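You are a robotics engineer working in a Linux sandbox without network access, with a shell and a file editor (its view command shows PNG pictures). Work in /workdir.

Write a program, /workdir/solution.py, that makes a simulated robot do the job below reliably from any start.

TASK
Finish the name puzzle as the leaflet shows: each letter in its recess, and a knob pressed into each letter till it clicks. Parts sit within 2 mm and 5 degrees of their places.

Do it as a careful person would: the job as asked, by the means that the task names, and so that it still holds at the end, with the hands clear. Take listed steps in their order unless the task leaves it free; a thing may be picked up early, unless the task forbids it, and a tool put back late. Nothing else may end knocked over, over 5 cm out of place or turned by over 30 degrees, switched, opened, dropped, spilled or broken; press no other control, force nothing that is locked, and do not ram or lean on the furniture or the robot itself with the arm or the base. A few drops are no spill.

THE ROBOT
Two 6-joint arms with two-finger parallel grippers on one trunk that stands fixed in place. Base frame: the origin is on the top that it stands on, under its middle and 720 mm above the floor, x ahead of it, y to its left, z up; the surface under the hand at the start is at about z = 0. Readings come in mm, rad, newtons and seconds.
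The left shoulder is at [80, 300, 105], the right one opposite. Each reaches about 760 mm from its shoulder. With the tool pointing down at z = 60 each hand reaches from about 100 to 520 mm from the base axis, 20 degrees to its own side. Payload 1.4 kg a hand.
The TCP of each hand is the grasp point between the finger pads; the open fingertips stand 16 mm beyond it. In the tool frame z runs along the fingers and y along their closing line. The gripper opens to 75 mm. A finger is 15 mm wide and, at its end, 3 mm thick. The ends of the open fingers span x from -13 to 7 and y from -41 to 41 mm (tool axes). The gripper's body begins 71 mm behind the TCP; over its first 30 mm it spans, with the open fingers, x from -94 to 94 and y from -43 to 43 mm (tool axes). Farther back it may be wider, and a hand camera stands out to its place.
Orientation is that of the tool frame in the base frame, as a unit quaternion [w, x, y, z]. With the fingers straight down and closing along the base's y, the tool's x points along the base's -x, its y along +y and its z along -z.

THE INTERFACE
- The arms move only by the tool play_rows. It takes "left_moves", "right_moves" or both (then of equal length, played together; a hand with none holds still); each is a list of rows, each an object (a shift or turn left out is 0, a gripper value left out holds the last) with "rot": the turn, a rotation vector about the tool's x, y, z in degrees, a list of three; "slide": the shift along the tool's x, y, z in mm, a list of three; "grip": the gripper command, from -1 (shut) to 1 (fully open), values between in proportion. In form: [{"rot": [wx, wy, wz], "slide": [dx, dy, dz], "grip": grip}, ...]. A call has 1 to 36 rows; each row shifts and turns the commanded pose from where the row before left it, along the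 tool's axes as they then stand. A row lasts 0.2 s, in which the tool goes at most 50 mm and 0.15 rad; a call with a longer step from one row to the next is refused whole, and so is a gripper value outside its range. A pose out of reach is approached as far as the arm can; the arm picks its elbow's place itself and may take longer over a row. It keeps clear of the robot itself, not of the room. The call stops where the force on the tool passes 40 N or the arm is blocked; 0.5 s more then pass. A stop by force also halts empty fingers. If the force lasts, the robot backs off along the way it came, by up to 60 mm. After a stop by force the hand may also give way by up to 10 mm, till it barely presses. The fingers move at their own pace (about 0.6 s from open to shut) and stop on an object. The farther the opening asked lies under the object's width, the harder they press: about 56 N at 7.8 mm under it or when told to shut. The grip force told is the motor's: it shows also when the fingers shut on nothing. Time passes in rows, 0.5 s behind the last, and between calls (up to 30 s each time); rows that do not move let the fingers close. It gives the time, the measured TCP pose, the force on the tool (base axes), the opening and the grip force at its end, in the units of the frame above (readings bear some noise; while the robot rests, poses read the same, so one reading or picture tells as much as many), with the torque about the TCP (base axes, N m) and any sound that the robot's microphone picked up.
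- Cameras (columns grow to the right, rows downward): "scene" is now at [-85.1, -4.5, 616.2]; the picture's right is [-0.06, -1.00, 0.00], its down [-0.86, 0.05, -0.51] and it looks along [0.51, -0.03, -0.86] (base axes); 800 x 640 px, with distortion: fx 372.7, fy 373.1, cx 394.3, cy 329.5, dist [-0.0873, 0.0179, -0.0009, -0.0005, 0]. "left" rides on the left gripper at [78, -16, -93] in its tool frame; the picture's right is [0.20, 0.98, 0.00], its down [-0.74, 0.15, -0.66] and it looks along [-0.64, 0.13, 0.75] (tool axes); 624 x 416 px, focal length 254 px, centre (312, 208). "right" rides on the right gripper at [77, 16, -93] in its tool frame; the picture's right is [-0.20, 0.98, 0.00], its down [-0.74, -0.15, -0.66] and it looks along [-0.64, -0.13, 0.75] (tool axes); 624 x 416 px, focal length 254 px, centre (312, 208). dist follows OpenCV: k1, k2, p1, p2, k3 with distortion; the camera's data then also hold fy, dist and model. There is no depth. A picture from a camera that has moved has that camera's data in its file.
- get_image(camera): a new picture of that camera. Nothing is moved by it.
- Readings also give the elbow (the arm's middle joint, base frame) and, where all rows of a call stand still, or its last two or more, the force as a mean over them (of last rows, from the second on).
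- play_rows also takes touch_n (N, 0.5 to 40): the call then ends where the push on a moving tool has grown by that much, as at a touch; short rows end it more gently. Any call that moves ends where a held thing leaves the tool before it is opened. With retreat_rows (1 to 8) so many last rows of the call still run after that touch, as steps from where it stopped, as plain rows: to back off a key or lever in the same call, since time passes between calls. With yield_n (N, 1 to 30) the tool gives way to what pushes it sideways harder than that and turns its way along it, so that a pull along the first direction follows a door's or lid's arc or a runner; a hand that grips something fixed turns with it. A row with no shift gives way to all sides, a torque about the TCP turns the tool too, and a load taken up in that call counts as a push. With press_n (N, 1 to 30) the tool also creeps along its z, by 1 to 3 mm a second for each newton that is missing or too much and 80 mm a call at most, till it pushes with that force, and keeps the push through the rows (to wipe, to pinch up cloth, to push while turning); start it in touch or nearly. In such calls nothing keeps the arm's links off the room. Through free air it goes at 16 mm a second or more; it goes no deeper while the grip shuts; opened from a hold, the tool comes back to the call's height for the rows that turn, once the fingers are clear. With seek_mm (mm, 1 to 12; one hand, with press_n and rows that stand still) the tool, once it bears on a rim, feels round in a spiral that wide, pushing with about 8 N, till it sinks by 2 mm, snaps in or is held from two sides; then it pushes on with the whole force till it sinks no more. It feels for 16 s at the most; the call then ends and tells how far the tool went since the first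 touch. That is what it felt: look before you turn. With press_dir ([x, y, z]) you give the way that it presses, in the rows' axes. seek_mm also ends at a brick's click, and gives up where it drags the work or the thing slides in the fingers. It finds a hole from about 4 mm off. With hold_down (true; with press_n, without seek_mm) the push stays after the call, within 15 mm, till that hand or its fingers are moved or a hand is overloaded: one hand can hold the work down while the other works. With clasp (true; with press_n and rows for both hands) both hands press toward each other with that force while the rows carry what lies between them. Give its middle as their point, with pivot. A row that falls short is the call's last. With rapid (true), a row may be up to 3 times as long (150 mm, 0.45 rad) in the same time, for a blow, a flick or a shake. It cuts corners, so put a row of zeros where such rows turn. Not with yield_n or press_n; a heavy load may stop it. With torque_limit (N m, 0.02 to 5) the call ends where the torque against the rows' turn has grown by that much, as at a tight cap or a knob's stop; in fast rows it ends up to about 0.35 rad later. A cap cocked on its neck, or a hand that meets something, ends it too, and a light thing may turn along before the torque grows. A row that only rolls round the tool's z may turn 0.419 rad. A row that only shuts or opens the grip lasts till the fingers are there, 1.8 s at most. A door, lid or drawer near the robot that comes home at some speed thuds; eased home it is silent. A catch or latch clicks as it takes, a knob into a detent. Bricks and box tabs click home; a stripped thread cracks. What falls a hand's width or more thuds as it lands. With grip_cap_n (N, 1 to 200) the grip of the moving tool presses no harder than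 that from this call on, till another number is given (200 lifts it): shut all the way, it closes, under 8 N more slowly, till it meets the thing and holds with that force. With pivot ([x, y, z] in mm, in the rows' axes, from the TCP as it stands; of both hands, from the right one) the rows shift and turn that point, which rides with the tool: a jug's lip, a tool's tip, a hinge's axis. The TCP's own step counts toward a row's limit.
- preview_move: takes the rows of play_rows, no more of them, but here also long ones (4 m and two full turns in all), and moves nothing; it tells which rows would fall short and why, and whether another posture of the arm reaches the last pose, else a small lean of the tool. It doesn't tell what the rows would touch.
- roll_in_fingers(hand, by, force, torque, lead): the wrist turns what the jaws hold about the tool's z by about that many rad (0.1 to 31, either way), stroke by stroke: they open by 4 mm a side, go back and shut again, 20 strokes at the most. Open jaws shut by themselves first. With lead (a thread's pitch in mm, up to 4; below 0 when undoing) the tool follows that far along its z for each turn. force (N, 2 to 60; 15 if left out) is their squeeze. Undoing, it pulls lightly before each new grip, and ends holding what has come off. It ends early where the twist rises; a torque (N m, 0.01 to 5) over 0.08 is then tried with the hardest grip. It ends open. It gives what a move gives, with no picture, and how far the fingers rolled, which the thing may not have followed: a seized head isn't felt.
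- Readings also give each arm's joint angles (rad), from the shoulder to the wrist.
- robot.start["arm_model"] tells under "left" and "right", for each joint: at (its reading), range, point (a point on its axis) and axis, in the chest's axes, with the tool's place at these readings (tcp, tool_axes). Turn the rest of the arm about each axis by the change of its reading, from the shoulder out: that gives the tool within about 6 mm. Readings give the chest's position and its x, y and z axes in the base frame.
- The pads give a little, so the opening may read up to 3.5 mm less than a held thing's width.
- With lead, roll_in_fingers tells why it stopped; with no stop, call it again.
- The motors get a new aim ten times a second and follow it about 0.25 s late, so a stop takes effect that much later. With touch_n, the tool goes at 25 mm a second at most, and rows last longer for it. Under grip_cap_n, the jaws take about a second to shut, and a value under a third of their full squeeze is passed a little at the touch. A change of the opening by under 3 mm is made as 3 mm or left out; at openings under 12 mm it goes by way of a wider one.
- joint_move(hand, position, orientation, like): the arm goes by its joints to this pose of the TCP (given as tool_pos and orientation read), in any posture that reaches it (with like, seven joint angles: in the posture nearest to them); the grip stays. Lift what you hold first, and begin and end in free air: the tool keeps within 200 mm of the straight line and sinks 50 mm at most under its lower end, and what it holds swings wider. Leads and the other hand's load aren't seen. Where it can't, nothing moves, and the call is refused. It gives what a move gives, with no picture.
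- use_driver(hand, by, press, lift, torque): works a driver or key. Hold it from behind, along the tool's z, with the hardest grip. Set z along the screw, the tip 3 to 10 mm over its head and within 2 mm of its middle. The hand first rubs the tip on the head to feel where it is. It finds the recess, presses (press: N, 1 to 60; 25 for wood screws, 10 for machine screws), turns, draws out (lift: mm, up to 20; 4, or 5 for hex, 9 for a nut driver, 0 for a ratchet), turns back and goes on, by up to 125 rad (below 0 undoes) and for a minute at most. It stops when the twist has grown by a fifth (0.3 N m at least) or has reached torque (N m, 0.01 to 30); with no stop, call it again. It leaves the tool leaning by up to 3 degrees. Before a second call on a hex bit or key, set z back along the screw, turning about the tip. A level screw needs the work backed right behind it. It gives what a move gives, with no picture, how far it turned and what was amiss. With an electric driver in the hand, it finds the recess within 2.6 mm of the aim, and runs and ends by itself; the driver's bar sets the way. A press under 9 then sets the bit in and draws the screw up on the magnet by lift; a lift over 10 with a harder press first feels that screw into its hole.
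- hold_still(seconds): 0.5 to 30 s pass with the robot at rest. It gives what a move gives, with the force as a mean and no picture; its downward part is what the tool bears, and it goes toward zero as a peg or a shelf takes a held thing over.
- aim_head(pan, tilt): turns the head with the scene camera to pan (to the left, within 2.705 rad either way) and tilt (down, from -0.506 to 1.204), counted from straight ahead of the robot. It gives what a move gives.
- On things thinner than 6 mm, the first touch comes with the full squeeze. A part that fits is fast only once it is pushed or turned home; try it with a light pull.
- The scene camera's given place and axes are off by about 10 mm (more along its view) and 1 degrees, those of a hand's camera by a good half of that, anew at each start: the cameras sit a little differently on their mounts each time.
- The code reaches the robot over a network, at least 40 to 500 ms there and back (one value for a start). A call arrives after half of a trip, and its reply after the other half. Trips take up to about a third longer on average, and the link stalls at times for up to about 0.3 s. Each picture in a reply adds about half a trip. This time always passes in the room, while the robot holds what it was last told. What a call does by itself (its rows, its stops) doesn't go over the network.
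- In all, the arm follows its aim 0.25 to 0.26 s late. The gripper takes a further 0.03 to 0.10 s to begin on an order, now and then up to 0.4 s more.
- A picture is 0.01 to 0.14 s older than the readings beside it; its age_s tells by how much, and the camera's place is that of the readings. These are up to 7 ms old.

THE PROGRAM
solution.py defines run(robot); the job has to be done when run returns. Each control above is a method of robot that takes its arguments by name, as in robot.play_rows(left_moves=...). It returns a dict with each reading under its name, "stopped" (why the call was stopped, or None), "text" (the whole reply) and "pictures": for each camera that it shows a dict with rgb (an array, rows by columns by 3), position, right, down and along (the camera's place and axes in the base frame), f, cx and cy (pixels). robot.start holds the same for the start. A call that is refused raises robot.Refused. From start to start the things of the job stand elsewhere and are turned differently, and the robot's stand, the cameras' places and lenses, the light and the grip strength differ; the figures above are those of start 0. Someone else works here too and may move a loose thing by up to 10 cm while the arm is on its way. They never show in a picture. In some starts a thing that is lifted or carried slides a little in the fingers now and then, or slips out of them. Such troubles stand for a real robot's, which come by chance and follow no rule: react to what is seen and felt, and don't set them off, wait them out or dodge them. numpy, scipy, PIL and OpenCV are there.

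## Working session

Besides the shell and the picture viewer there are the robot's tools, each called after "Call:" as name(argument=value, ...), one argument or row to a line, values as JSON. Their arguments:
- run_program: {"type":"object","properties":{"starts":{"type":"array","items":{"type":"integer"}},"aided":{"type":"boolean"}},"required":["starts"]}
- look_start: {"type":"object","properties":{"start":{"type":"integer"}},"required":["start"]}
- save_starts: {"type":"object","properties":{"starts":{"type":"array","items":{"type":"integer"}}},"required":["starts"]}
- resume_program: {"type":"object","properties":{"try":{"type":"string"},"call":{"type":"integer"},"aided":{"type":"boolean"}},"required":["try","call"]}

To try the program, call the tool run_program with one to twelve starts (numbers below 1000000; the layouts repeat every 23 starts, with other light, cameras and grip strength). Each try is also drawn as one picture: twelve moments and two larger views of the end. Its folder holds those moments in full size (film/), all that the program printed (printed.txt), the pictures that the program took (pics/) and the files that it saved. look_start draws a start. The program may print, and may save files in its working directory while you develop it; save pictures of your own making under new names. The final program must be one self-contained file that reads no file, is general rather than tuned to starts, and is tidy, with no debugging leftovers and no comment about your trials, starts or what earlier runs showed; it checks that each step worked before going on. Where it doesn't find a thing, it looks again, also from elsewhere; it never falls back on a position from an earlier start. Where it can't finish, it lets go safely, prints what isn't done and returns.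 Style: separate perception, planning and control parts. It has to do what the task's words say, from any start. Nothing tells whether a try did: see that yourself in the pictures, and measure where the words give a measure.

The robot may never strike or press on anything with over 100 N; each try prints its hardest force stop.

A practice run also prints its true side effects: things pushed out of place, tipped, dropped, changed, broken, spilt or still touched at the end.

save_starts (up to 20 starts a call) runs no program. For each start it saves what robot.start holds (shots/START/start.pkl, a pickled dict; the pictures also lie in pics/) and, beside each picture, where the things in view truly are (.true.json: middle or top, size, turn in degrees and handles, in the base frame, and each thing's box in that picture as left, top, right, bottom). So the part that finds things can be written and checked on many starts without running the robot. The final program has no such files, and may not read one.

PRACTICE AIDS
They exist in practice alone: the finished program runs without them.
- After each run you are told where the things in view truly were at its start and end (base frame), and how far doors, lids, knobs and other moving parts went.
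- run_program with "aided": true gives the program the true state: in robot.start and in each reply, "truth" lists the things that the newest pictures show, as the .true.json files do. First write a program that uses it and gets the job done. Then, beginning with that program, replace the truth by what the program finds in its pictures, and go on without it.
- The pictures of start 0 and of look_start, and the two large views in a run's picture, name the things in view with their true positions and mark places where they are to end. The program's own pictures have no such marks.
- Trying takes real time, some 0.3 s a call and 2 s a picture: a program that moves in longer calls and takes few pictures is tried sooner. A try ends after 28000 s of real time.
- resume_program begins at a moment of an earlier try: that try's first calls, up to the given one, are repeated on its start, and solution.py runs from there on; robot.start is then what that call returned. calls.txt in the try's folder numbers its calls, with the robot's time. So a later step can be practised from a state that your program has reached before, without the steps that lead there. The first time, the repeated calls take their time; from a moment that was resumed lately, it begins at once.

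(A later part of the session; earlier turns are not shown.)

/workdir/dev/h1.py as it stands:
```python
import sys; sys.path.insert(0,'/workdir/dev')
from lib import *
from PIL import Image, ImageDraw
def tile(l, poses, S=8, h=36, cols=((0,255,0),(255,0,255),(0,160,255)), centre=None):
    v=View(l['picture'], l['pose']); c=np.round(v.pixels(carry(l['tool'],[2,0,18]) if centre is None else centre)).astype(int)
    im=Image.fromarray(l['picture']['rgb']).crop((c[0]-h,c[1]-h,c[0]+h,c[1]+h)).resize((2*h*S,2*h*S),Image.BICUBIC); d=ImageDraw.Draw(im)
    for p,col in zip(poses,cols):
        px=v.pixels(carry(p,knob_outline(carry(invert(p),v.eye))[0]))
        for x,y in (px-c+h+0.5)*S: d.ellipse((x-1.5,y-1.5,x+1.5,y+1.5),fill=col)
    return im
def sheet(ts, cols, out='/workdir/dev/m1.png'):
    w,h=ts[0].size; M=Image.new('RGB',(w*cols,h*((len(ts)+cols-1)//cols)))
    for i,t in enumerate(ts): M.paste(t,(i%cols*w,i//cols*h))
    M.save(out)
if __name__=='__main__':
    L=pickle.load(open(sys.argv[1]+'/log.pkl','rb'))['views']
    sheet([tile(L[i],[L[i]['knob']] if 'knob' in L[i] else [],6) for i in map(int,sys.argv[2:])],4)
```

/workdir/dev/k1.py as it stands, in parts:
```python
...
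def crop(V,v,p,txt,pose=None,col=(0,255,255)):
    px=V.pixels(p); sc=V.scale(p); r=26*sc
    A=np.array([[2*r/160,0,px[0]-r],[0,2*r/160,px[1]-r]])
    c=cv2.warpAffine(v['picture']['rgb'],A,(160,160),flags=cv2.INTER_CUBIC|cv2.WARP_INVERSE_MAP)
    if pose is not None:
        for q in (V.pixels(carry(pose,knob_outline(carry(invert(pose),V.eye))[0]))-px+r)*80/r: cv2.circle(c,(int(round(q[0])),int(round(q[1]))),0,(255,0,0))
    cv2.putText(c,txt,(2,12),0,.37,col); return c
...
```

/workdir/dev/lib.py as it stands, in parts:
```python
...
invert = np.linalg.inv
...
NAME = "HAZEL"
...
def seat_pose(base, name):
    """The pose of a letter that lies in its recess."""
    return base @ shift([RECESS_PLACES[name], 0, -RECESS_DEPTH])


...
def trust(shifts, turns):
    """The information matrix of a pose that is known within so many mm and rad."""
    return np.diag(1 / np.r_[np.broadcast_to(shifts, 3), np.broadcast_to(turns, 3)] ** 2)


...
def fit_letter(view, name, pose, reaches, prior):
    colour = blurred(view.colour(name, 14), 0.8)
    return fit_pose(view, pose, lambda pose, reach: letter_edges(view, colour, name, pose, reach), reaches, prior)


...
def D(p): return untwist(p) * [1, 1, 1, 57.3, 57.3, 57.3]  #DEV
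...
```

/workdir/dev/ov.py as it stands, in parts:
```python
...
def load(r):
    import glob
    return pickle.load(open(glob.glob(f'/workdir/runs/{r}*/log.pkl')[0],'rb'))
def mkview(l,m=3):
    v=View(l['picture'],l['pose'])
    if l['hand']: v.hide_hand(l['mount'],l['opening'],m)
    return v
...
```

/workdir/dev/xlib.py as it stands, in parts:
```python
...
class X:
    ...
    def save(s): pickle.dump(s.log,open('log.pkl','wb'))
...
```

```bash
cd /workdir; cat dev/src/20_models.py
```

```text
# ======================================================================================
# Models: the robot
# ======================================================================================

HANDS = ("left", "right")
SIDE = {"left": 1.0, "right": -1.0}
OTHER = {"left": "right", "right": "left"}
FINGERS_DOWN = np.diag([-1.0, 1.0, -1.0, 1.0])
FULL_OPENING = 75.0
FINGER_END = 16.0

# Joints: yaw, shoulder, elbow, wrist pitch, wrist side, roll.  The elbow is never let come near straight.
JOINT_LOW = np.array([-2.5, -1.536, 0.6, -1.536, -1.536, -2.059])
JOINT_HIGH = np.array([2.5, 2.059, 3.054, 1.536, 1.536, 2.059])
SHOULDER = np.array([20.0, 0.0, 105.0])
UPPER_ARM = 264.0
FOREARM = np.array([245.0, 0.0, 60.0])
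FOOT_PLATE = rectangle(-36, 36, -100, 100)
FOOT_BOX = np.array([38.0, 108.0, 59.0])  # how far the robot keeps its hands from an arm's foot
TRUNK_RADIUS = 48.0
WRIST_LINK = 74.0
WRIST_TO_TCP = np.array([44.0, 0.0, 166.3])

# A finger in the tool frame, with y counted outward from its pad.
FINGER_OUTER_EDGE = np.array([(7.26, 2.56, 16.12), (7.32, 7.42, -11.38), (7.65, 25.4, -55.44)])
FINGER_PAD_EDGE = np.array([(6.54, 0.1, 16.03), (-4.75, -0.09, 15.59), (-53.73, 1.53, -41.0)])
FINGER_BALLS = np.array(
    [(x, 1.3, 14.7, 1.3) for x in (5.6, 1.0, -3.8)]
    + [(x, y, z, y) for xs, y, z in (((5, -2, -8), 1.9, 10), ((4.5, -4, -12), 2.5, 4), ((4, -7, -18), 3.3, -4),
                                     ((3, -11, -26), 4.5, -14), ((0, -18, -36), 7.5, -28), ((-3, -30, -58), 11, -44),
                                     ((-5, -45, -84), 13, -60)) for x in xs])


def arm_foot(hand):
    return np.array([60.0, 300.0 * SIDE[hand], 0.0])


def link_poses(hand, joints):
    """Poses of the upper arm, the forearm, the wrist and the tool."""
    yaw, shoulder, elbow, pitch, side, roll = np.moveaxis(joints, -1, 0)
    upper = shift(arm_foot(hand)) @ turn(Z, yaw) @ shift(SHOULDER) @ turn(Y, shoulder)
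    fore = upper @ shift(UPPER_ARM * Z) @ turn(Y, elbow - np.pi / 2)
    wrist = fore @ shift(FOREARM) @ turn(Y, pitch - np.pi / 2) @ shift(-WRIST_LINK * Z)
    return upper, fore, wrist, wrist @ turn(X, side) @ turn(Z, roll) @ FINGERS_DOWN @ shift(WRIST_TO_TCP)


def tool_pose(hand, joints):
    return link_poses(hand, joints)[3]


def solve_joints(hand, tool):
    """Joint angles for a tool pose, whatever the joints' ranges; NaN beyond the arm's length."""
    x, y, z = np.moveaxis(carry(tool, -WRIST_TO_TCP) - arm_foot(hand), -1, 0)
    yaw = np.arctan2(y, x)
    rest = turn(Z, -yaw) @ tool @ FINGERS_DOWN
    side = -np.arcsin(np.clip(rest[..., 1, 2], -1, 1))
    lean = np.arctan2(rest[..., 0, 2], rest[..., 2, 2])
    roll = np.arctan2(rest[..., 1, 0], rest[..., 1, 1])
    out = np.hypot(x, y) - SHOULDER[0] + WRIST_LINK * np.sin(lean)
    up = z - SHOULDER[2] + WRIST_LINK * np.cos(lean)
    span = np.hypot(out, up)
    cosine = (UPPER_ARM ** 2 + span ** 2 - length(FOREARM) ** 2) / (2 * UPPER_ARM * span)
    shoulder = np.arctan2(out, up) - np.arccos(np.where(np.abs(cosine) < 1, cosine, np.nan))
    slope = np.arctan2(FOREARM[2], FOREARM[0]) - np.arctan2(up - UPPER_ARM * np.cos(shoulder),
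                                                            out - UPPER_ARM * np.sin(shoulder))
    return np.stack([yaw, shoulder, slope - shoulder + np.pi / 2, lean - slope + np.pi / 2, side, roll], axis=-1)


def joint_room(joints, low=JOINT_LOW, high=JOINT_HIGH):
    """The least angle left to the end of a joint's range."""
    return np.nan_to_num(np.minimum(joints - low, high - joints).min(axis=-1), nan=-1.0)


def parking_joints(hand):
    """A posture out of the way, with the hand high and turned off to its own side."""
    return np.array([SIDE[hand] * 1.45, -0.25, 1.55, 1.2, 0.0, 0.0])


def to_foot(hand, points):
    return length(np.maximum(np.abs(points - arm_foot(hand)) - FOOT_BOX, 0))


def to_upper_arm(pose, points):
    """The distances of points to a shoulder and its upper arm."""
    local = carry(invert(pose), points)
    return np.minimum(length(local + 4 * Z) - 50, length(local - np.clip(local[..., 2:], 0, UPPER_ARM) * Z) - 30)


def gravity_moments(joints):
    """The moments in N m with which the arm's own weight turns its joints."""
    _, shoulder, elbow, pitch, side, _ = np.moveaxis(joints, -1, 0)
    lean = shoulder + elbow + pitch - np.pi
    at_wrist = -1.35 * np.sin(lean)
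    at_elbow = 5.4 * np.sin(shoulder + elbow - 0.275) + at_wrist
    return np.stack([0 * side, 8.8 * np.sin(shoulder) + at_elbow, at_elbow, at_wrist,
                     -0.48 * np.sin(side) * np.cos(lean), 0 * side], axis=-1)


class Chain:
    """An arm's true kinematics, with the errors of its joint readings.

    Its terms are each joint's offset, gain, play and give under the arm's weight, and the offsets of its foot and its tool.
    The arm is zeroed in its middle posture: there the joints' offsets tilt the tool, but hardly shift it.
    """
    MIDDLE = np.array([0.0, 0.08, 1.72, 1.36, 0.0, 0.0])
    USUAL = np.array([(0, 6, 6, 0, 0, 0), np.zeros(6), (-2.9, -0.7, -0.5, -0.6, -0.4, -0.9), (0, 0.75, 1.15, 4.6, 0, 0),
                      (1500, 0, -2300, 0, -13.3, 0), (-1000, 0, -1400, 0, -1.7, 0)]) * 1e-3
    SPREAD = np.array([(12, 12, 12, 55, 35, 50), np.full(6, 3), np.full(6, 0.6), (0, 0.2, 0.3, 1.5, 1.5, 0),
                       (2000, 2000, 1000, 6, 6, 1), (600, 600, 700, 3, 3, 3)]) * 1e-3
    WRIST_SLACK = np.array([0, 0, 0, 2.0, 4.4, 0]) * 1e-3

    def __init__(self, hand):
        self.hand = hand
        self.berth = 0.0  # extra room to keep from the robot itself
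        self.set_terms(self.USUAL)

    def set_terms(self, terms):
        self.offset, self.gain, self.play, self.give = terms[:4]
        drift = place(tool_pose(self.hand, self.MIDDLE + self.offset) - tool_pose(self.hand, self.MIDDLE))
        self.foot = shift(arm_foot(self.hand) - at_height(drift, 0)) @ twist(terms[4]) @ shift(-arm_foot(self.hand))
        self.tool_offset = twist(terms[5])
        self.limits = JOINT_LOW + np.maximum(self.offset, 0), JOINT_HIGH + np.minimum(self.offset, 0)  # they hold for readings too

    def error(self, readings, trend):
        """What to add to joint readings; trend is the way that each joint last moved."""
        moments = gravity_moments(readings + self.offset)
        return (self.offset + self.gain * (readings - self.MIDDLE) + self.play * trend
                + self.give * (moments - gravity_moments(self.MIDDLE)) + self.WRIST_SLACK * np.tanh(moments / 0.15))

    def links(self, joints):
        upper, fore, wrist, tool = link_poses(self.hand, joints)
        return [self.foot @ link for link in (upper, fore, wrist, tool @ self.tool_offset)]

    def tool(self, joints):
        return self.foot @ tool_pose(self.hand, joints) @ self.tool_offset

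    def jacobian(self, joints, point):
        """How a point of the tool moves with each joint, one row for each."""
        places = carry(self.tool(joints + np.vstack([np.zeros(6), 1e-5 * np.eye(6)])), point)
        return (places[1:] - places[0]) / 1e-5

    def joints_for(self, tool):
        return solve_joints(self.hand, invert(self.foot) @ tool @ invert(self.tool_offset))

    def joint_room(self, joints):
        return joint_room(joints, *self.limits)

    def own_room(self, joints, opening):
        """The arm's room from the robot itself, whose other arm is parked.  The robot guards that by its readings."""
        upper, fore, wrist, tool = link_poses(self.hand, joints - self.offset)
        other = OTHER[self.hand]
        parked = link_poses(other, parking_joints(other))[0]

        def room(link, balls, margin):
            points = carry(link, balls[:, :3])
            gaps = [length(points[..., :2]) - TRUNK_RADIUS, to_foot(other, points), to_upper_arm(parked, points) - margin]
            if link is tool:
                gaps += [to_foot(self.hand, points), to_upper_arm(upper, points)]
            return (np.min(gaps, axis=0) - balls[:, 3]).min(axis=-1)
        hand_balls = np.vstack([body_balls(self.hand), finger_balls(opening)])
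        rooms = room(tool, hand_balls, 2), room(wrist, WRIST_BALLS, 24), room(fore, FOREARM_BALLS[1:], 24)
        return np.min(rooms, axis=0) - 3 - self.berth


def finger_points(points, side, opening):
    """Points of the finger on one side, in the tool frame."""
    return points[:, :3] * [1, side, 1] + side * opening / 2 * Y


def finger_balls(opening):
    """Balls (x, y, z, radius) that cover both fingers, in the tool frame."""
    return np.vstack([np.c_[finger_points(FINGER_BALLS, side, opening), FINGER_BALLS[:, 3]] for side in (-1, 1)])


def body_balls(hand):
    """Balls that cover the gripper's body and its camera, in the tool frame."""
    side = SIDE[hand]
    return np.array([(x, y, -79, 11) for x in (0, -44, -84) for y in (-35, 0, 35)]
                    + [(-44, 0, z, 32) for z in (-105, -135, -166)]
                    + [(-78, 0, -100, 16), (84, -16 * side, -102, 24), (45, -8 * side, -112, 9), (15, 0, -116, 9)], float)


NO_LOAD = np.zeros((0, 4))
WRIST_BALLS = np.array([(0, 0, WRIST_LINK, 42), (52, 0, 0, 42), (62, 0, 15, 40)], float)
FOREARM_BALLS = np.array([(0, 0, 0, 55), (80, 0, 30, 45), (165, 0, 45, 42)], float)

# ======================================================================================
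# Models: the puzzle and its work place
# ======================================================================================

# A letter's frame lies in the middle of its underside, x along the name and y up the letter.
NAME = "HAZEL"
OUTLINES = {name: np.array(points, float) for name, points in {
    "H": [(-23, -28), (-8, -28), (-8, -7.6), (8, -7.6), (8, -28), (23, -28), (23, 28), (8, 28), (8, 7.6), (-8, 7.6),
          (-8, 28), (-23, 28)],
    "A": [(-26, -28), (-10.6, -28), (-7.4, -17.6), (7.4, -17.6), (10.6, -28), (26, -28), (9, 28), (-9, 28)],
    "Z": [(-22, -28), (22, -28), (22, -14), (-2, -14), (22, 14.8), (22, 28), (-22, 28), (-22, 14), (2, 14), (-22, -14.8)],
    "E": [(-21, -28), (21, -28), (21, -14.8), (-6, -14.8), (-6, -6.6), (15, -6.6), (15, 6.6), (-6, 6.6), (-6, 14.8),
          (21, 14.8), (21, 28), (-21, 28)],
    "L": [(-20, -28), (20, -28), (20, -12.8), (-4, -12.8), (-4, 28), (-20, 28)]}.items()}
HOLES = {"H": (0.0, 0.0), "A": (0.0, 15.1), "Z": (0.0, 0.0), "E": (-11.0, 0.0), "L": (-12.0, -8.4)}
LETTER_THICKNESS = 15.0
LETTER_BEVEL = 0.9
HOLE_RADIUS = 2.8
# Range of hue; and how rich the wood or the board can be in that hue, at the least and at the most.
COLOURS = {"H": (332, 369, 0.07, 0.2), "A": (12, 42, 0.25, 0.5), "Z": (42, 66, 0.25, 0.5),
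           "E": (85, 165, 0.06, 0.1), "L": (203, 240, 0.07, 0.2)}
# Weights of red, green and blue whose sum falls off from a letter to wood, board and shade alike.
TINTS = {"H": (1, -1, 0), "A": (1, -0.7, -0.3), "Z": (0.3, 0.7, -1), "E": (-0.8, 1, -0.2), "L": (-1, 0, 1)}

# The base's frame lies in the middle of its top, with its axes like those of a seated letter.
RECESS_PLACES = {"H": -128.0, "A": -61.0, "Z": 5.0, "E": 69.0, "L": 131.0}
RECESS_DEPTH = 4.25
RECESS_RIM = 0.95
RECESS_CHAMFER = 0.55
SHADE_DEPTH = 1.3  # a wall's dark band shows this much below the wall itself
BASE_TOP = 18.0
BASE_OUTLINE = rectangle(-175, 175, -46, 46)
BOARD_TOP = 6.0
BOARD_OUTLINE = rectangle(-420, 420, -140, 100)
STOP_TOP = 12.0
STOPS_OUTLINE = rectangle(-181, 181, -52, 52)
STAND_TOP = 16.0
STAND_PLACES = np.array([(-375, -50), (-375, -5), (-375, 40), (375, -25), (375, 20)], float)
STAND_OUTLINE = rectangle(-9, 9, -9, 9)
# A higher table, the shelf, overhangs the board; the leaflet leans back on it.
SHELF_FRONT, SHELF_UNDERSIDE, SHELF_TOP = 105.0, 104.0, 140.0
LEAFLET_LEAN = 36 * DEG

# A knob's frame lies in the middle of its head, with z toward the peg.  Profile: (z, radius).
KNOB_PROFILE = np.array([(-6.45, 3.9), (-5.6, 5.5), (-4.4, 6.3), (-3.3, 6.55), (2.6, 6.55), (4.2, 5.95), (6.0, 4.35),
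                         (7.3, 4.05), (9.5, 4.45), (13.65, 5.35), (13.65, 2.85), (20.5, 2.8), (21.5, 2.2)])
HEAD_RADIUS = 6.5
KNOB_MIDDLE = 7.0 * Z
KNOB_SHOULDER = 13.65
KNOB_TIP = 21.5
KNOB_DROOP = 7 * DEG
PEG_LENGTH = KNOB_TIP - KNOB_SHOULDER


def seat_pose(base, name):
    """The pose of a letter that lies in its recess."""
    return base @ shift([RECESS_PLACES[name], 0, -RECESS_DEPTH])


def lying_knob(head, direction, droop=KNOB_DROOP):
    """The pose of a knob whose peg points in a direction of the table and droops."""
    return shift(head) @ turn(Z, direction) @ turn(Y, np.pi / 2 + np.asarray(droop))


def standing_knob(mouth):
    """The pose of a knob that stands in a hole, from the pose of the hole's mouth."""
    return mouth @ FINGERS_DOWN @ shift(-KNOB_SHOULDER * Z)


def swing_of(held):
    """How far a held knob's peg points from the tool's z toward its x."""
    return np.arctan2(held[..., 0, 2], held[..., 2, 2])


@dataclass(eq=False)
class Knob:
    """A knob, and how clearly it was last seen."""
    pose: np.ndarray
    clarity: float = 1.0
    name = "knob"
    foot = KNOB_TIP * Z
    shell = np.vstack([at_height(circle(12) * radius, z) for z, radius in KNOB_PROFILE])
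    balls = np.array([(0, 0, 0, 6.5), (0, 0, 10.5, 5), (0, 0, 18.5, 3)], float)

    @property
    def middle(self):
        return carry(self.pose, KNOB_MIDDLE)

    def solids(self):
        """Outlines on the table, each with the heights of its bottom and its top."""
        shell = carry(self.pose, self.shell)
        return [(hull(shell[:, :2]), shell[:, 2].min(), shell[:, 2].max())]


@dataclass(eq=False)
class Letter:
    """A letter; it has no pose while its place is unknown."""
    name: str
    pose: np.ndarray = None
    clarity: float = 0.0
    seated: bool = False
    has_knob: bool = False
    clicked: bool = False
    foot = np.zeros(3)

    @property
    def middle(self):
        return carry(self.pose, LETTER_THICKNESS / 2 * Z)

    @property
    def mouth(self):
        return self.pose @ shift([*HOLES[self.name], LETTER_THICKNESS])

    @property
    def shell(self):
        return np.vstack([at_height(OUTLINES[self.name], z) for z in (0, LETTER_THICKNESS)])

    @property
    def balls(self):
        points = along_sides(grown(OUTLINES[self.name], -2), 10, 0)[0]
        return np.c_[at_height(points, 2.0), np.full(len(points), 2.0)]

    def solids(self):
        shell = carry(self.pose, self.shell)
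        own = [(face[:, :2], shell[:, 2].min(), shell[:, 2].max()) for face in np.split(shell, 2)]
        return own + (Knob(standing_knob(self.mouth)).solids() if self.has_knob else [])


class Workplace:
    """What is known of the table: the base, the letters, the loose knobs, and other things that lie about."""

    def __init__(self, base):
        self.base = base
        self.letters = {name: Letter(name) for name in NAME}
        self.knobs = []
        self.clutter = []

    @property
    def parts(self):
        return [letter for letter in self.letters.values() if letter.pose is not None] + self.knobs

    @property
    def stands(self):
        """The mouths of the holes in the stands that are meant for the knobs."""
        return self.base @ shift(at_height(STAND_PLACES, STAND_TOP - BASE_TOP))

    def forget(self, part):
        if part in self.knobs:
            self.knobs.remove(part)
        elif isinstance(part, Letter):
            part.pose, part.clarity, part.seated = None, 0.0, False

    def is_all_known(self):
        letters = self.letters.values()
        knobs = sum(letter.has_knob for letter in letters) + sum(knob.clarity > 0.5 for knob in self.knobs)
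        return all(letter.pose is not None for letter in letters) and knobs >= len(NAME)

    def on_table(self, outline):
        """An outline of the base's frame in the table's coordinates."""
        return carry(self.base, at_height(outline, 0))[..., :2]

    def floor(self, points, margin=0.0):
        """The height of what lies under points: the table, the board, a stop or the base."""
        local = carry(invert(self.base), at_height(points, BASE_TOP))[..., :2]
        levels = ((BOARD_OUTLINE, BOARD_TOP), (STOPS_OUTLINE, STOP_TOP), (BASE_OUTLINE, BASE_TOP))
        return np.max([top * np.all((local > outline[0] - margin) & (local < outline[2] + margin), axis=-1)
                       for outline, top in levels], axis=0)

    def in_work_area(self, points):
        local = carry(invert(self.base), points)
        return (np.abs(local[..., 0]) < 600) & (local[..., 1] > -290) & (local[..., 1] < 190)
```

```bash
cd /workdir; sed -n '1108,1150p' runs/028_start75/calls.txt | cut -c1-220; ls runs/028_start75/film; ls runs/028_start75/pics | tail -5; ls runs/028_start75 | tail -20
```

```text
1108 1790.9 s play_rows
1109 1792.7 s play_rows
1110 1794.5 s play_rows
1111 1796.2 s play_rows
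1112 1798.5 s play_rows
1113 1807.7 s play_rows
1114 1808.0 s get_image
1115 1814.4 s play_rows
1116 1820.5 s play_rows
1117 1821.5 s play_rows
1118 1822.4 s play_rows
1119 1823.4 s play_rows
1120 1824.4 s play_rows
1121 1825.3 s play_rows
1122 1826.3 s play_rows
1123 1827.3 s play_rows
1124 1828.3 s play_rows
1125 1829.3 s play_rows
1126 1830.2 s play_rows
1127 1831.2 s play_rows
1128 1832.2 s play_rows
1129 1833.2 s play_rows
1130 1834.2 s play_rows
1131 1835.2 s play_rows
1132 1836.1 s play_rows
1133 1837.1 s play_rows
1134 1838.1 s play_rows
1135 1839.0 s play_rows
1136 1840.2 s play_rows
1137 1841.8 s play_rows
1138 1843.9 s play_rows
1139 1846.3 s play_rows
1140 1848.2 s play_rows
1141 1856.6 s play_rows
1142 1856.8 s get_image
1143 1861.7 s joint_move
1144 1863.2 s play_rows
1145 1868.0 s play_rows
1146 1868.3 s get_image
1147 1873.7 s play_rows
1148 1877.7 s play_rows
1149 1877.9 s get_image
1150 1883.4 s play_rows
00_0s.png
01_45s.png
02_101s.png
03_189s.png
04_318s.png
05_504s.png
06_695s.png
07_952s.png
08_1177s.png
09_1449s.png
10_1692s.png
11_1998s.png
965_left.png
988_left.json
988_left.png
990_left.json
990_left.png
ck178.pkl
ck334.pkl
ck398.pkl
ck437.pkl
ck509.pkl
ck546.pkl
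ck623.pkl
ck628.pkl
ck688.pkl
ck72.pkl
ck731.pkl
ck847.pkl
ck898.pkl
film
film.png
log.pkl
pics
printed.txt
solution.py
trace.txt
```

```bash
cd /workdir; cat dev/ov.py | head -70; grep -n "^\[90\]" runs/028_start75/trace.txt | cut -c1-330 | head -70
```

```text
import sys; sys.path.insert(0,'/workdir/dev')
from lib import *
import lib
lib.trace=lambda *a:None
from PIL import Image, ImageDraw
from h1 import sheet
def load(r):
    import glob
    return pickle.load(open(glob.glob(f'/workdir/runs/{r}*/log.pkl')[0],'rb'))
def mkview(l,m=3):
    v=View(l['picture'],l['pose'])
    if l['hand']: v.hide_hand(l['mount'],l['opening'],m)
    return v
LAST={}
_fp=lib.fit_pose
def fp(view,pose,measure,reaches,prior,expected=None):
    f=_fp(view,pose,measure,reaches,prior,expected); LAST['e']=measure(f.pose,2); LAST['pose']=f.pose; return f
lib.fit_pose=fp
def draw(v,centre,h=70,S=3.4,text='',img=None,edges=True):
    c=np.round(v.pixels(centre)).astype(int)
    im=Image.fromarray(np.uint8(v.rgb if img is None else np.dstack([img*255]*3))).crop((c[0]-h,c[1]-h,c[0]+h,c[1]+h)).resize((int(2*h*S),)*2,Image.BICUBIC); d=ImageDraw.Draw(im)
    if edges:
        e=LAST['e']; px=v.pixels(carry(LAST['pose'],e.points))
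        for (x,y),f,o in zip((px-c+h+0.5)*S,e.found,e.offsets): d.ellipse((x-1.5,y-1.5,x+1.5,y+1.5),fill=(0,255,255) if not f else (0,255,0) if abs(o)<0.9 else (255,0,255))
    d.text((3,3),text,fill=(255,255,255),stroke_width=1,stroke_fill=(0,0,0))
    return im
1151:[90]    knob 0.61 [117.64 350.51   5.65] [-0.19  0.97 -0.12] 0
1152:[90]    push left [108.65 329.64   3.74] [126.15 359.95   3.74] [-0.65 -0.17 -0.74]
1153:[90]       lower -3.00 [ -2.69   2.63 -18.3 ] 0.00 [ 0.27 -0.23 -0.25]
1154:[90]       lower -0.89 [  0.67   1.72 -17.41] 0.80 [-0.32 -0.22 -0.53]
1155:[90]       lower 1.62 [  2.42   1.87 -16.93] 0.40 [-0.74  0.08 -0.57]
1156:[90]       lower 0.00 [  0.84   1.38 -13.96] 0.50 [-0.33  0.13 -0.49]
1157:[90]       lower 0.00 [ -0.21   0.33 -10.47] 1.00 [-0.31  0.16 -0.17]
1158:[90]       lower 0.00 [-0.16 -0.22 -7.81] 0.60 [-0.   -0.04 -0.08]
1159:[90]       lower 0.00 [ 0.28  0.3  -5.02] 0.70 [ 0.11  0.05 -0.03]
1160:[90]       lower 0.00 [ 0.27  0.21 -2.26] 1.20 [-0.    0.04 -0.01]
1161:[90]       lower 0.73 [ 0.11 -0.32 -1.86] 1.90 [ 0.1  -0.08  0.02]
1162:[90]       lower 0.00 [ 0.05 -0.12  0.23] 0.80 [-0.05 -0.08 -0.01]
1163:[90]       guide [3.49 1.   0.21] [-0.34  0.01  0.32]
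1164:[90]       guide [0.85 1.56 0.77] [-0.41  0.11  0.55]
1165:[90]       guide [-1.    0.06  1.52] [ 0.2   0.39 -0.12]
1166:[90]       guide [-1.36  0.48  1.5 ] [0.37 0.03 0.17]
1167:[90]       guide [-1.45  0.13  1.39] [ 0.69  0.06 -0.01]
1168:[90]       guide [-0.98 -0.19  1.56] [ 0.43  0.11 -0.24]
1169:[90]       guide [-1.17 -0.04  0.55] [ 0.34  0.19 -0.33]
1170:[90]       guide [-1.07  0.26  0.1 ] [ 0.07  0.1  -0.02]
1171:[90]       guide [ 0.72 -0.15 -0.98] [ 0.04 -0.15  0.06]
1172:[90]       guide [ 0.77 -0.14 -0.74] [-0.26 -0.16  0.06]
1173:[90] checkpoint 1137
1174:[90] ===== do_knob L 1841.80
1175:[90] STOPPED time_s: 1846.3
1196:[90] SETBACK the left arm was stopped: out of reach
1197:[90] REFUSED joint_move
1198:[90] checkpoint 1141
1199:[90] ===== do_knob L 1848.20
1200:[90] REFUSED joint_move
```

```bash
cd /workdir; sed -n '1175,1196p' runs/028_start75/trace.txt | cut -c1-300; cat > dev/w1.py <<'E'
from ov import *
L=load('028_start75')
ims=[]
for k in (89,90,91,99):
    l=L[k] if k<len(L) else None
    ims.append(Image.fromarray(np.uint8(l['picture']['rgb'])))
W,H=ims[0].size
s=Image.new('RGB',(2*W,2*H))
for i,im in enumerate(ims): s.paste(im,((i%2)*W,(i//2)*H))
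s.save('/workdir/m1.png')
E
cd dev && python3 w1.py
```

```text
[90] STOPPED time_s: 1846.3
left_tool_pos: [132.6, 357.6, 40.8]
left_orientation: [-0.215, 0.572, 0.736, -0.291]
left_contact_force: [1.1, -0.7, -0.6]
left_wrist_torque: [-0.01, 0.04, 0.06]
left_gripper_width: 74.6
left_grasp_force: 0.1
left_joint angles: [-0.232, 0.089, 0.0, 2.354, 1.438, 1.543, -1.564]
left_elbow: [101.8, 309.9, 368.0]
left hand out of reach, approached as far as the arm can: row 1 (row 1: the arm would meet the robot's body; short by 6.0 mm and 0.07 rad)
right_tool_pos: [89.8, -586.7, 270.1]
right_orientation: [0.242, 0.633, 0.697, -0.235]
right_contact_force: [0.0, 0.0, 0.5]
right_wrist_torque: [0.0, 0.03, 0.04]
right_gripper_width: 74.9
right_grasp_force: 0.1
right_joint angles: [-1.449, -0.267, 0.0, 1.564, 1.159, 1.609, 0.014]
right_elbow: [54.0, -251.0, 360.0]
left joints allow a turn about the tool's z of: [0.0, 0.0]
chest position: [-0.1, 0.1, 105.2]
chest axes: [[1.0, 0.0, 
[90] SETBACK the left arm was stopped: out of reachTraceback (most recent call last):
  File "/workdir/dev/w1.py", line 6, in <module>
    ims.append(Image.fromarray(np.uint8(l['picture']['rgb'])))
                                        ~^^^^^^^^^^^
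TypeError: 'NoneType' object is not subscriptable
```

View /workdir/m1.png

```text
The path /workdir/m1.png does not exist. Please provide a valid path.
```

```bash
cd /workdir; cat dev/src/95_dev.py; cat dev/u1.py; cat dev/v9.py; cat dev/v10.py; ls runs/028_start75/pics | sort -n | tail -42 | tr '\n' ' '
```

```text
import pickle, time, zlib, traceback  #DEV
np.set_printoptions(precision=2, suppress=True, linewidth=200)  #DEV
LOG = []  #DEV
PLAYS = []  #DEV
NOTES = []  #DEV
def trace(*a): NOTES.append(f"[{len(LOG)}] " + " ".join(f"{x:.2f}" if isinstance(x, float) else str(x) for x in a)); open("trace.txt", "a").write(NOTES[-1] + "\n")  #DEV
def trace_view(arm, picture, view): LOG.append(dict(hand=arm and arm.hand, picture=picture, pose=view.pose, opening=arm and arm.opening, mount=arm and arm.camera_on_tool, tool=arm and arm.tool, time=arm and arm.reply["time_s"]))  #DEV
def trace_save(**k): pickle.dump(dict(views=LOG, plays=PLAYS, **k), open("log.pkl", "wb"))  #DEV
def trace_play(a, n): PLAYS.append(dict(hand=a.hand, n=n, cmd=a.command, q=a.readings, tool=a.tool, f=a.reply[a.hand + "_contact_force"], t=a.reply[a.hand + "_wrist_torque"], time=a.reply["time_s"], note=len(NOTES)))  #DEV
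def D(p): return untwist(p) * [1, 1, 1, 57.3, 57.3, 57.3]  #DEV
class Counted:  #DEV
    def __init__(s, robot, n=0): s.r, s.n, s.start, s.Refused = robot, n, robot.start, robot.Refused  #DEV
    def __getattr__(s, k):  #DEV
        def call(**a):  #DEV
            s.n += 1  #DEV
            if s.n > 2400: raise RuntimeError("too many calls")  #DEV
            return getattr(s.r, k)(**a)  #DEV
        return call  #DEV
def _module():  #DEV
    import sys, types  #DEV
    for n in (__name__, "<run_path>"): m = sys.modules.setdefault(n, types.ModuleType(n)); m.__dict__.update(globals())  #DEV
def checkpoint(job):  #DEV
    _module(); r = job.body.robot; p = pickle.Pickler(open(f"ck{r.n}.pkl", "wb")); p.persistent_id = lambda o: "robot" if o is r else None; p.dump(job); trace("checkpoint", r.n)  #DEV
def restore(robot, path):  #DEV
    _module(); r = Counted(robot, int(path.split("ck")[-1][:-4])); u = pickle.Unpickler(open(path, "rb")); u.persistent_load = lambda _: r; return u.load()  #DEV
from ov import *
import glob, time
class FakeRobot:
    start=None; Refused=Exception
def rest(path):
    j=restore(FakeRobot(),path)
    for a in j.body.arms:
        a.chain.berth=0.0; a.chain.limits=JOINT_LOW + np.maximum(a.chain.offset, 0), JOINT_HIGH + np.minimum(a.chain.offset, 0)
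    j.relays=getattr(j,'relays',0)
    return j
if __name__=='__main__':
  ims=[]
  for r in sorted(glob.glob('/workdir/runs/024*')):
    cks=sorted(glob.glob(r+'/ck*.pkl'),key=lambda p:int(p.split('ck')[-1][:-4]))
    j=rest(cks[0]); W=j.workplace; W.clutter=[]; W.knobs=[]
    yb=W.base[1,3]
    out=[]
    for arm in j.body.arms:
        t=time.time()
        ob=j.body.obstacles()
        q=side_view(arm,ob)
        cam=arm.chain.tool(q)@arm.camera_on_tool
        cells = carry(W.base, [(-SIDE[arm.hand] * u, v, -12) for u in range(440, 720, 30) for v in range(-260, 0, 30)])
        cov=coverage(arm.lens,cam[None],cells,520)[0]
        sh=np.array([(140+a,yb+590+b,20) for a in (-100,0,100) for b in (-120,0,120)],float)
        cs=coverage(arm.lens,cam[None],sh,700)[0]
        out.append(f"{arm.hand} cam {place(cam).round()} tcp {place(arm.chain.tool(q)).round()} cov {cov.mean():.2f} shirt {cs.mean():.2f} t {time.time()-t:.1f}")
    print(r[-11:],round(yb),round(heading(W.base)/DEG),out)
from u1 import *
import sys
def sim(j,knob,letter,verbose=False):
    W=j.workplace; arms=j.body.arms; relays=0; log=[]
    for step in range(6):
        endings=insertion_costs(letter.mouth,arms,j.body.obstacles())
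        moves=plan_knob(knob,endings,j.body.obstacles(knob),8,6+3*relays)
        if not moves:
            plan=plan_push(knob,arms,j.body.obstacles(knob),knob_pick_cost)
            if not plan: return log+['STUCK']
            a,s,e=plan; way=place(e)-place(s); knob.pose=shift(way-7*unit(way))@knob.pose
            knob.pose=raised(knob.pose,W.floor(place(knob.pose))+6.5-knob.pose[2,3]); log.append(f'push {a.hand[0]} {way[:2].round()}'); continue
        m=min(moves,key=lambda m:m.cost); a=m.arm; held=invert(m.grasp.tool)
        log.append(f"{a.hand[0]} {'final' if m.final else 'relay'} {m.cost:.1f} sw {swing_of(held)/DEG:.0f}")
        if m.final: return log
        a.part,a.held,a.opening=knob,shift(place(held)*[1,0,1])@turn(Y,swing_of(held)),11.0
        t=plan_laying(a,j.body.obstacles(),endings); p=t@a.held; a.part=None
        knob.pose=lying_knob(at_height(place(p),12.5),np.arctan2(p[1,2],p[0,2])); relays+=1
        log.append(f"-> {place(knob.pose)[:2].round()} {np.arctan2(p[1,2],p[0,2])/DEG:.0f}")
    return log+['LOOP']
if __name__=='__main__':
  for s,ck,n in ((50,1772,'L'),(52,1248,'Z'),(54,827,'A'),(56,1190,'H'),(56,1622,'A')):
    j=rest(f'/workdir/runs/026_start{s}/ck{ck}.pkl')
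    for k in list(j.workplace.knobs):
        t=time.time(); p=k.pose
        print(s,n,place(k.pose).round(),sim(j,k,j.workplace.letters[n]),round(time.time()-t,1)); k.pose=p
from v9 import *
import sys
rng=np.random.default_rng(int(sys.argv[1]))
j=rest('/workdir/runs/026_start53/'+sorted(os.listdir('/workdir/runs/026_start53'))[1]) if 0 else rest(glob.glob('/workdir/runs/026_start53/ck*.pkl')[0])
for a in j.body.arms: a.chain.set_terms(Chain.USUAL); a.part=None
for it in range(int(sys.argv[2])):
    yb=[-50,50,150,250][it%4]
    W=j.body.workplace=Workplace(shift([295,yb,18])@turn(Z,-np.pi/2))
    n=rng.integers(5)
    for k,l in enumerate(W.letters.values()): l.pose=seat_pose(W.base,l.name); l.seated=True; l.has_knob=k<n
    while True:
        p=carry(W.base,[rng.uniform(-470,470),rng.uniform(-190,125),0])
        pose=lying_knob(at_height(p,W.floor(p)+6.5),rng.uniform(0,6.28)); k=Knob(pose)
        sh=carry(pose,k.shell)
        if np.ptp(W.floor(sh))==0 and W.floor(p)<7 and Obstacles(W).to_things(at_height(sh,3)).min()>1 and all(depth_in(arm_foot(h)[:2]+FOOT_PLATE,sh).max()<-2 for h in HANDS): break
    W.knobs=[k]; t=time.time()
    view=close_view(j.body.nearest_arms(k.middle),k,j.body.obstacles(),[])
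    log=sim(j,k,W.letters[NAME[n]])
    print(yb,NAME[n],p[:2].round(),round(np.arctan2(pose[1,2],pose[0,2])/DEG),'NOVIEW' if view is None else '',log,round(time.time()-t,1),flush=True)
1115_left.json 1115_left.png 1140_left.json 1140_left.png 1142_left.json 1142_left.png 1146_left.json 1146_left.png 1174_left.json 1174_left.png 1204_left.json 1204_left.png 1208_left.json 1208_left.png 1212_left.json 1212_left.png 1215_left.json 1215_left.png 1218_left.json 1218_left.png 1221_left.json 1221_left.png 1223_left.json 1223_left.png 1226_left.json 1226_left.png 1228_left.json 1228_left.png 1230_left.json 1230_left.png 1232_left.json 1232_left.png 1234_left.json 1234_left.png 1237_left.json 1237_left.png 1239_left.json 1239_left.png 1242_left.json 1242_left.png 1244_left.json 1244_left.png 
```

```bash
cd /workdir; python3 - <<'E'
from PIL import Image
ims=[Image.open(f'/workdir/runs/028_start75/pics/{k}_left.png').convert('RGB') for k in (1174,1204,1208,1226)]
W,H=ims[0].size
s=Image.new('RGB',(2*W,2*H))
for i,im in enumerate(ims): s.paste(im,((i%2)*W,(i//2)*H))
s.save('/workdir/m1.png')
E
```

```text
(no output)
```

View /workdir/m1.png

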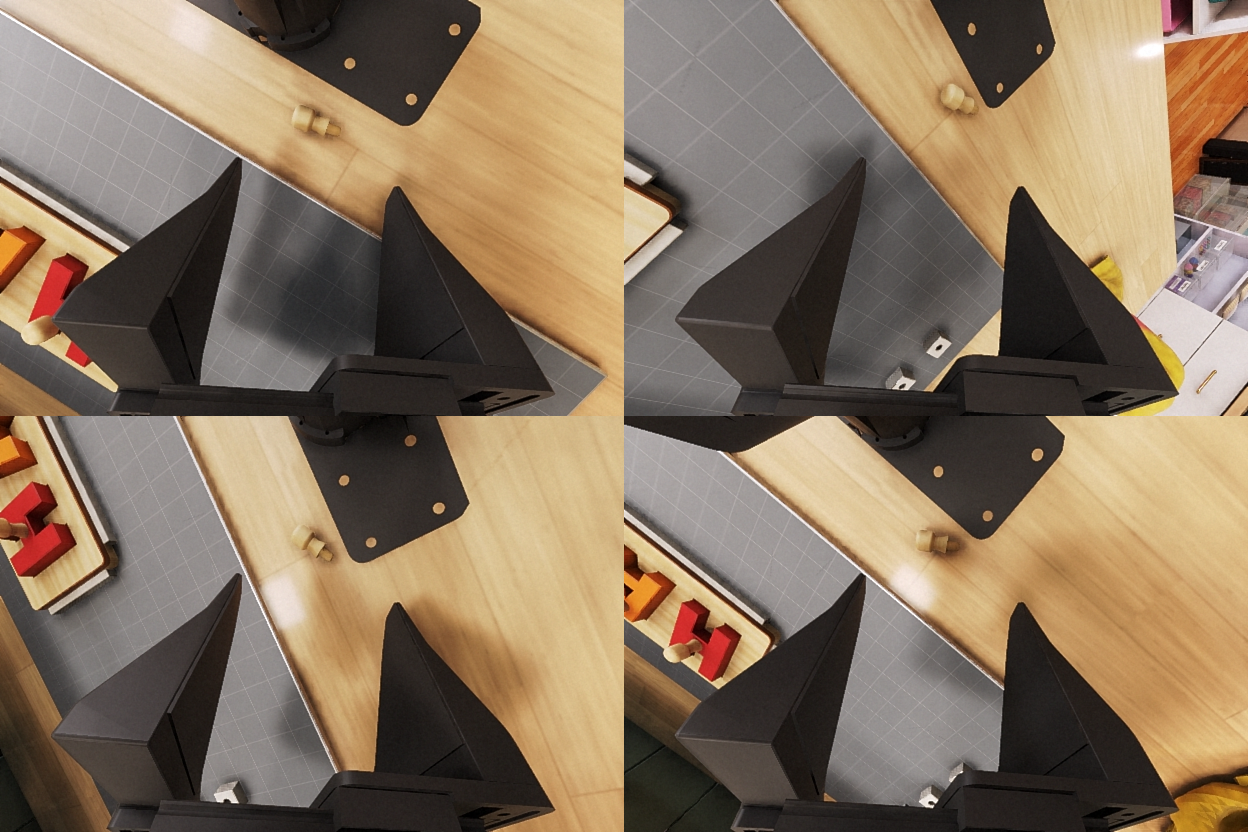

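```bash
cd /workdir; grep -h "calibrated" runs/028_start*/trace.txt | cut -c1-120 | awk 'NR%2==0'; grep -n "recess\|sighted" runs/028_start75/trace.txt | cut -c1-130 | tail -40; cat runs/028_start75/printed.txt | tail -30
```

```text
[2] calibrated right 7 [294.84 150.08  18.  ] -89.87 1.37
[1] calibrated left 7 [295.37 -50.73  18.  ] -90.06 0.43
[2] calibrated right 7 [294.89 150.1   18.  ] -90.04 0.45
[1] calibrated right 7 [294.63  50.24  18.  ] -89.90 0.38
[2] calibrated right 7 [293.88 149.27  18.  ] -89.72 0.35
[1] calibrated right 7 [293.97  49.49  18.  ] -89.94 0.32
[1] calibrated left 7 [296.24 -49.06  18.  ] -90.33 0.56
[2] calibrated right 7 [295.36 250.15  18.  ] -90.08 0.38
[1] calibrated right 7 [294.68  49.84  18.  ] -90.21 0.49
[1] calibrated right 7 [295.27  48.97  18.  ] -89.95 0.45
[2] calibrated left 7 [293.73 -48.19  18.  ] -90.15 0.50
[2] calibrated right 7 [294.43 150.72  18.  ] -90.01 0.52
115:[19]    recess H 0.99 138 [-0.19 -0.61 -1.1  -0.28  0.   -0.13] -0.97 misfit 1.83
312:[30]    recess A 0.97 93 [-0.07  0.45 -1.03  0.51  0.21  0.1 ] -0.75 misfit 1.39
381:[36]    recess Z 1.00 106 [-0.74 -0.67 -1.21 -0.72  0.43 -0.2 ] -0.70 misfit 2.23
489:[45]    recess E 0.96 133 [ 0.09 -0.51 -1.86 -0.51  0.54 -0.15] -1.41 misfit 2.07
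599:[54]    recess L 1.00 102 [-0.26 -0.48 -1.29 -2.39  1.7   0.2 ] 0.45 misfit 1.76
760:[67]    sighted L 0.96 52 [-1.22  0.74 -1.07]
943:[77]    sighted L 0.98 40 [-1.37  1.2  -0.51]
976:[79]    sighted Z 0.00 0 [0. 0. 0.]
1084:[86]    sighted L 0.93 51 [-1.31  0.81 -1.6 ]
1233:[99]    recess H 0.96 74 [ 5.3  -0.05 -2.06  0.77  1.17  0.21] -1.23 misfit 8.15
1235:[99]    recess A 0.94 34 [-0.07 -0.72 -0.34  0.23 -0.32  0.01] -0.18 misfit 1.29
1237:[99]    recess Z 0.00 0 [0. 0. 0. 0. 0. 0.] 0.00 misfit 0.00
1239:[99]    recess E 0.00 0 [-0.  0.  0.  0.  0. -0.] 0.00 misfit 0.00
1241:[99]    recess L 0.00 0 [ 0.  0.  0. -0.  0.  0.] 0.00 misfit 0.00
1243:[100]    recess A 0.92 73 [ 0.16 -0.78 -0.04 -0.51  1.2   0.07] 0.74 misfit 1.30
1245:[100]    recess Z 1.00 60 [-0.23 -1.   -0.24 -0.19  0.03  0.  ] -0.14 misfit 1.43
1247:[100]    recess E 0.00 0 [ 0.  0. -0.  0.  0. -0.] 0.00 misfit 0.00
1249:[100]    recess L 0.00 0 [ 0.  0.  0.  0. -0.  0.] 0.00 misfit 0.00
1251:[101]    recess E 0.85 99 [ 0.71 -0.52 -1.2  -0.48  0.24 -0.07] -0.88 misfit 1.77
1253:[101]    recess L 0.99 88 [-1.01 -0.55 -1.03 -2.3   2.17  0.33] 0.83 misfit 2.01
1255:[102]    recess L 0.99 82 [ 4.68  1.64 -0.71 -0.99  3.59  0.32] 0.99 misfit 8.56
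1258:[103]    recess H 0.97 75 [ 5.27 -0.66 -0.47  0.81  1.41  0.4 ] 0.48 misfit 8.43
1261:[104]    recess H 1.00 84 [ 0.3  -1.15 -0.15 -0.87 -0.55  0.  ] 0.49 misfit 1.77
1265:[105]    recess L 0.17 14 [-0.    1.82  0.   -0.69 -0.3   0.14] 0.44 misfit 2.96
1268:[106]    recess L 0.87 89 [ 0.01 -0.49 -1.72 -1.11  0.25  0.44] -1.09 misfit 1.97
Setback at the H: a knob is no longer where it was.
Setback at the L: the left arm was stopped: out of reach.
Setback at the L: the knob can neither be taken nor pushed.
Setback at the L: the knob can neither be taken nor pushed.
Setback at the L: the knob can neither be taken nor pushed.
Setback at the L: the knob can neither be taken nor pushed.
Setback at the L: the knob can neither be taken nor pushed.
Setback at the L: the knob can neither be taken nor pushed.
Setback at the L: the knob can neither be taken nor pushed.
Setback at the L: the knob can neither be taken nor pushed.
Not done: no knob has clicked into the L.
```

View /workdir/runs/028_start75/film.png

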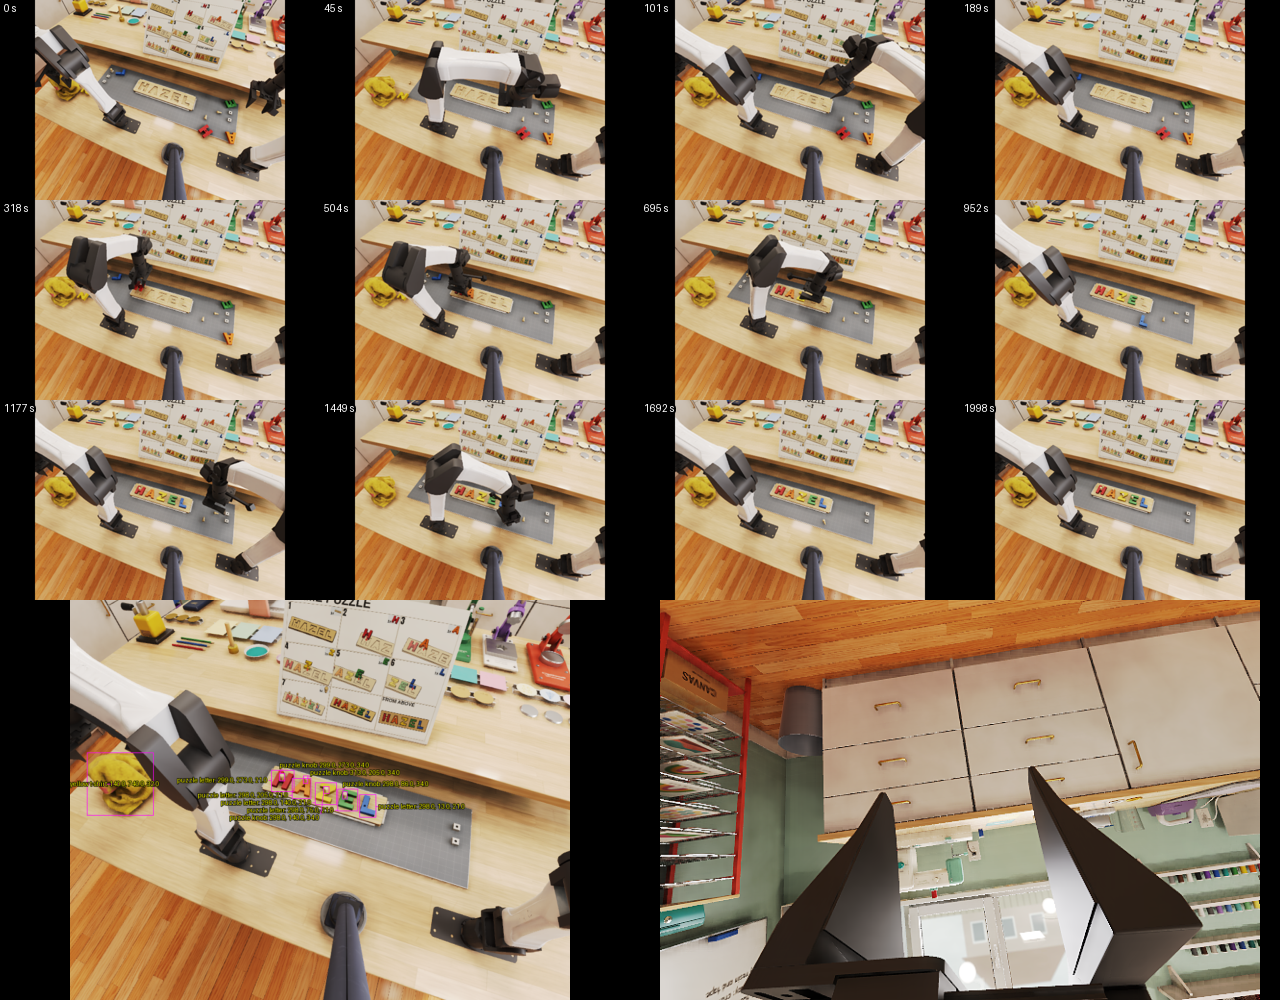

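```bash
cd /workdir/dev; cat > w1.py <<'E'
from u1 import *
L=load('028_start75'); V=L['views']; base=L['base']
for k in range(84,100):
    l=V[k]; v=mkview(l); out=[]
    for n in NAME:
        try:
            f=fit_letter(v,n,seat_pose(base,n),(10,8,5,3,2,2),trust((6,6,0.7),(0.005,0.005,0.03)))
            if f.support>0.7 and f.count>25: out.append(f"{n} {D(invert(seat_pose(base,n))@f.pose)[:3].round(1)} {f.support:.2f} {f.count}")
        except Exception as e: pass
    print(k+1,l['hand'],l['time'],out)
ims=[]
for k in (89,90,91,98):
    ims.append(Image.fromarray(np.uint8(V[k]['picture']['rgb'])).crop((0,0,208,416)).resize((416,832),Image.BICUBIC))
s=Image.new('RGB',(416*4,832))
for i,im in enumerate(ims): s.paste(im,(i*416,0))
s.save('/workdir/m1.png')
E
python3 w1.py
```

```text
85 left 1723.6 []
86 left 1732.9 ['L [-1.  -1.3 -1.4] 0.93 51']
87 left 1760.9 ['L [-0.6 -1.  -0.3] 0.96 48']
88 left 1764.9 ['Z [-1.2 -1.1 -0.9] 0.75 67', 'E [-0.5 -1.2 -1. ] 0.86 111', 'L [-0.6 -0.8 -0.2] 0.79 31']
89 left 1768.7 ['Z [-1.8 -1.  -0.7] 0.73 70', 'E [-0.8 -1.  -0.9] 0.88 106', 'L [-1.1 -0.7 -0.1] 0.92 34']
90 left 1807.7 ['H [-1.4 -2.  -0.2] 0.80 35']
91 left 1856.6 []
92 left 1868.0 ['H [ 4.1  2.6 -0.2] 0.82 102']
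93 left 1877.7 ['H [ 4.8  2.1 -0.4] 0.84 80']
94 left 1887.4 []
95 left 1896.8 ['H [ 4.5  2.1 -0.4] 0.73 87']
96 left 1907.1 []
97 left 1915.4 ['H [ 4.5  2.9 -0.1] 0.83 88']
98 left 1923.7 ['H [ 4.2  2.7 -0.5] 0.76 109']
99 left 1932.4 ['H [ 6.1  3.1 -1.1] 0.80 76']
100 left 1941.9 ['H [ 5.3  2.6 -0.5] 0.84 121', 'A [ 5.6  2.6 -0. ] 0.80 80', 'Z [ 4.9  1.9 -0.1] 0.86 70']
```

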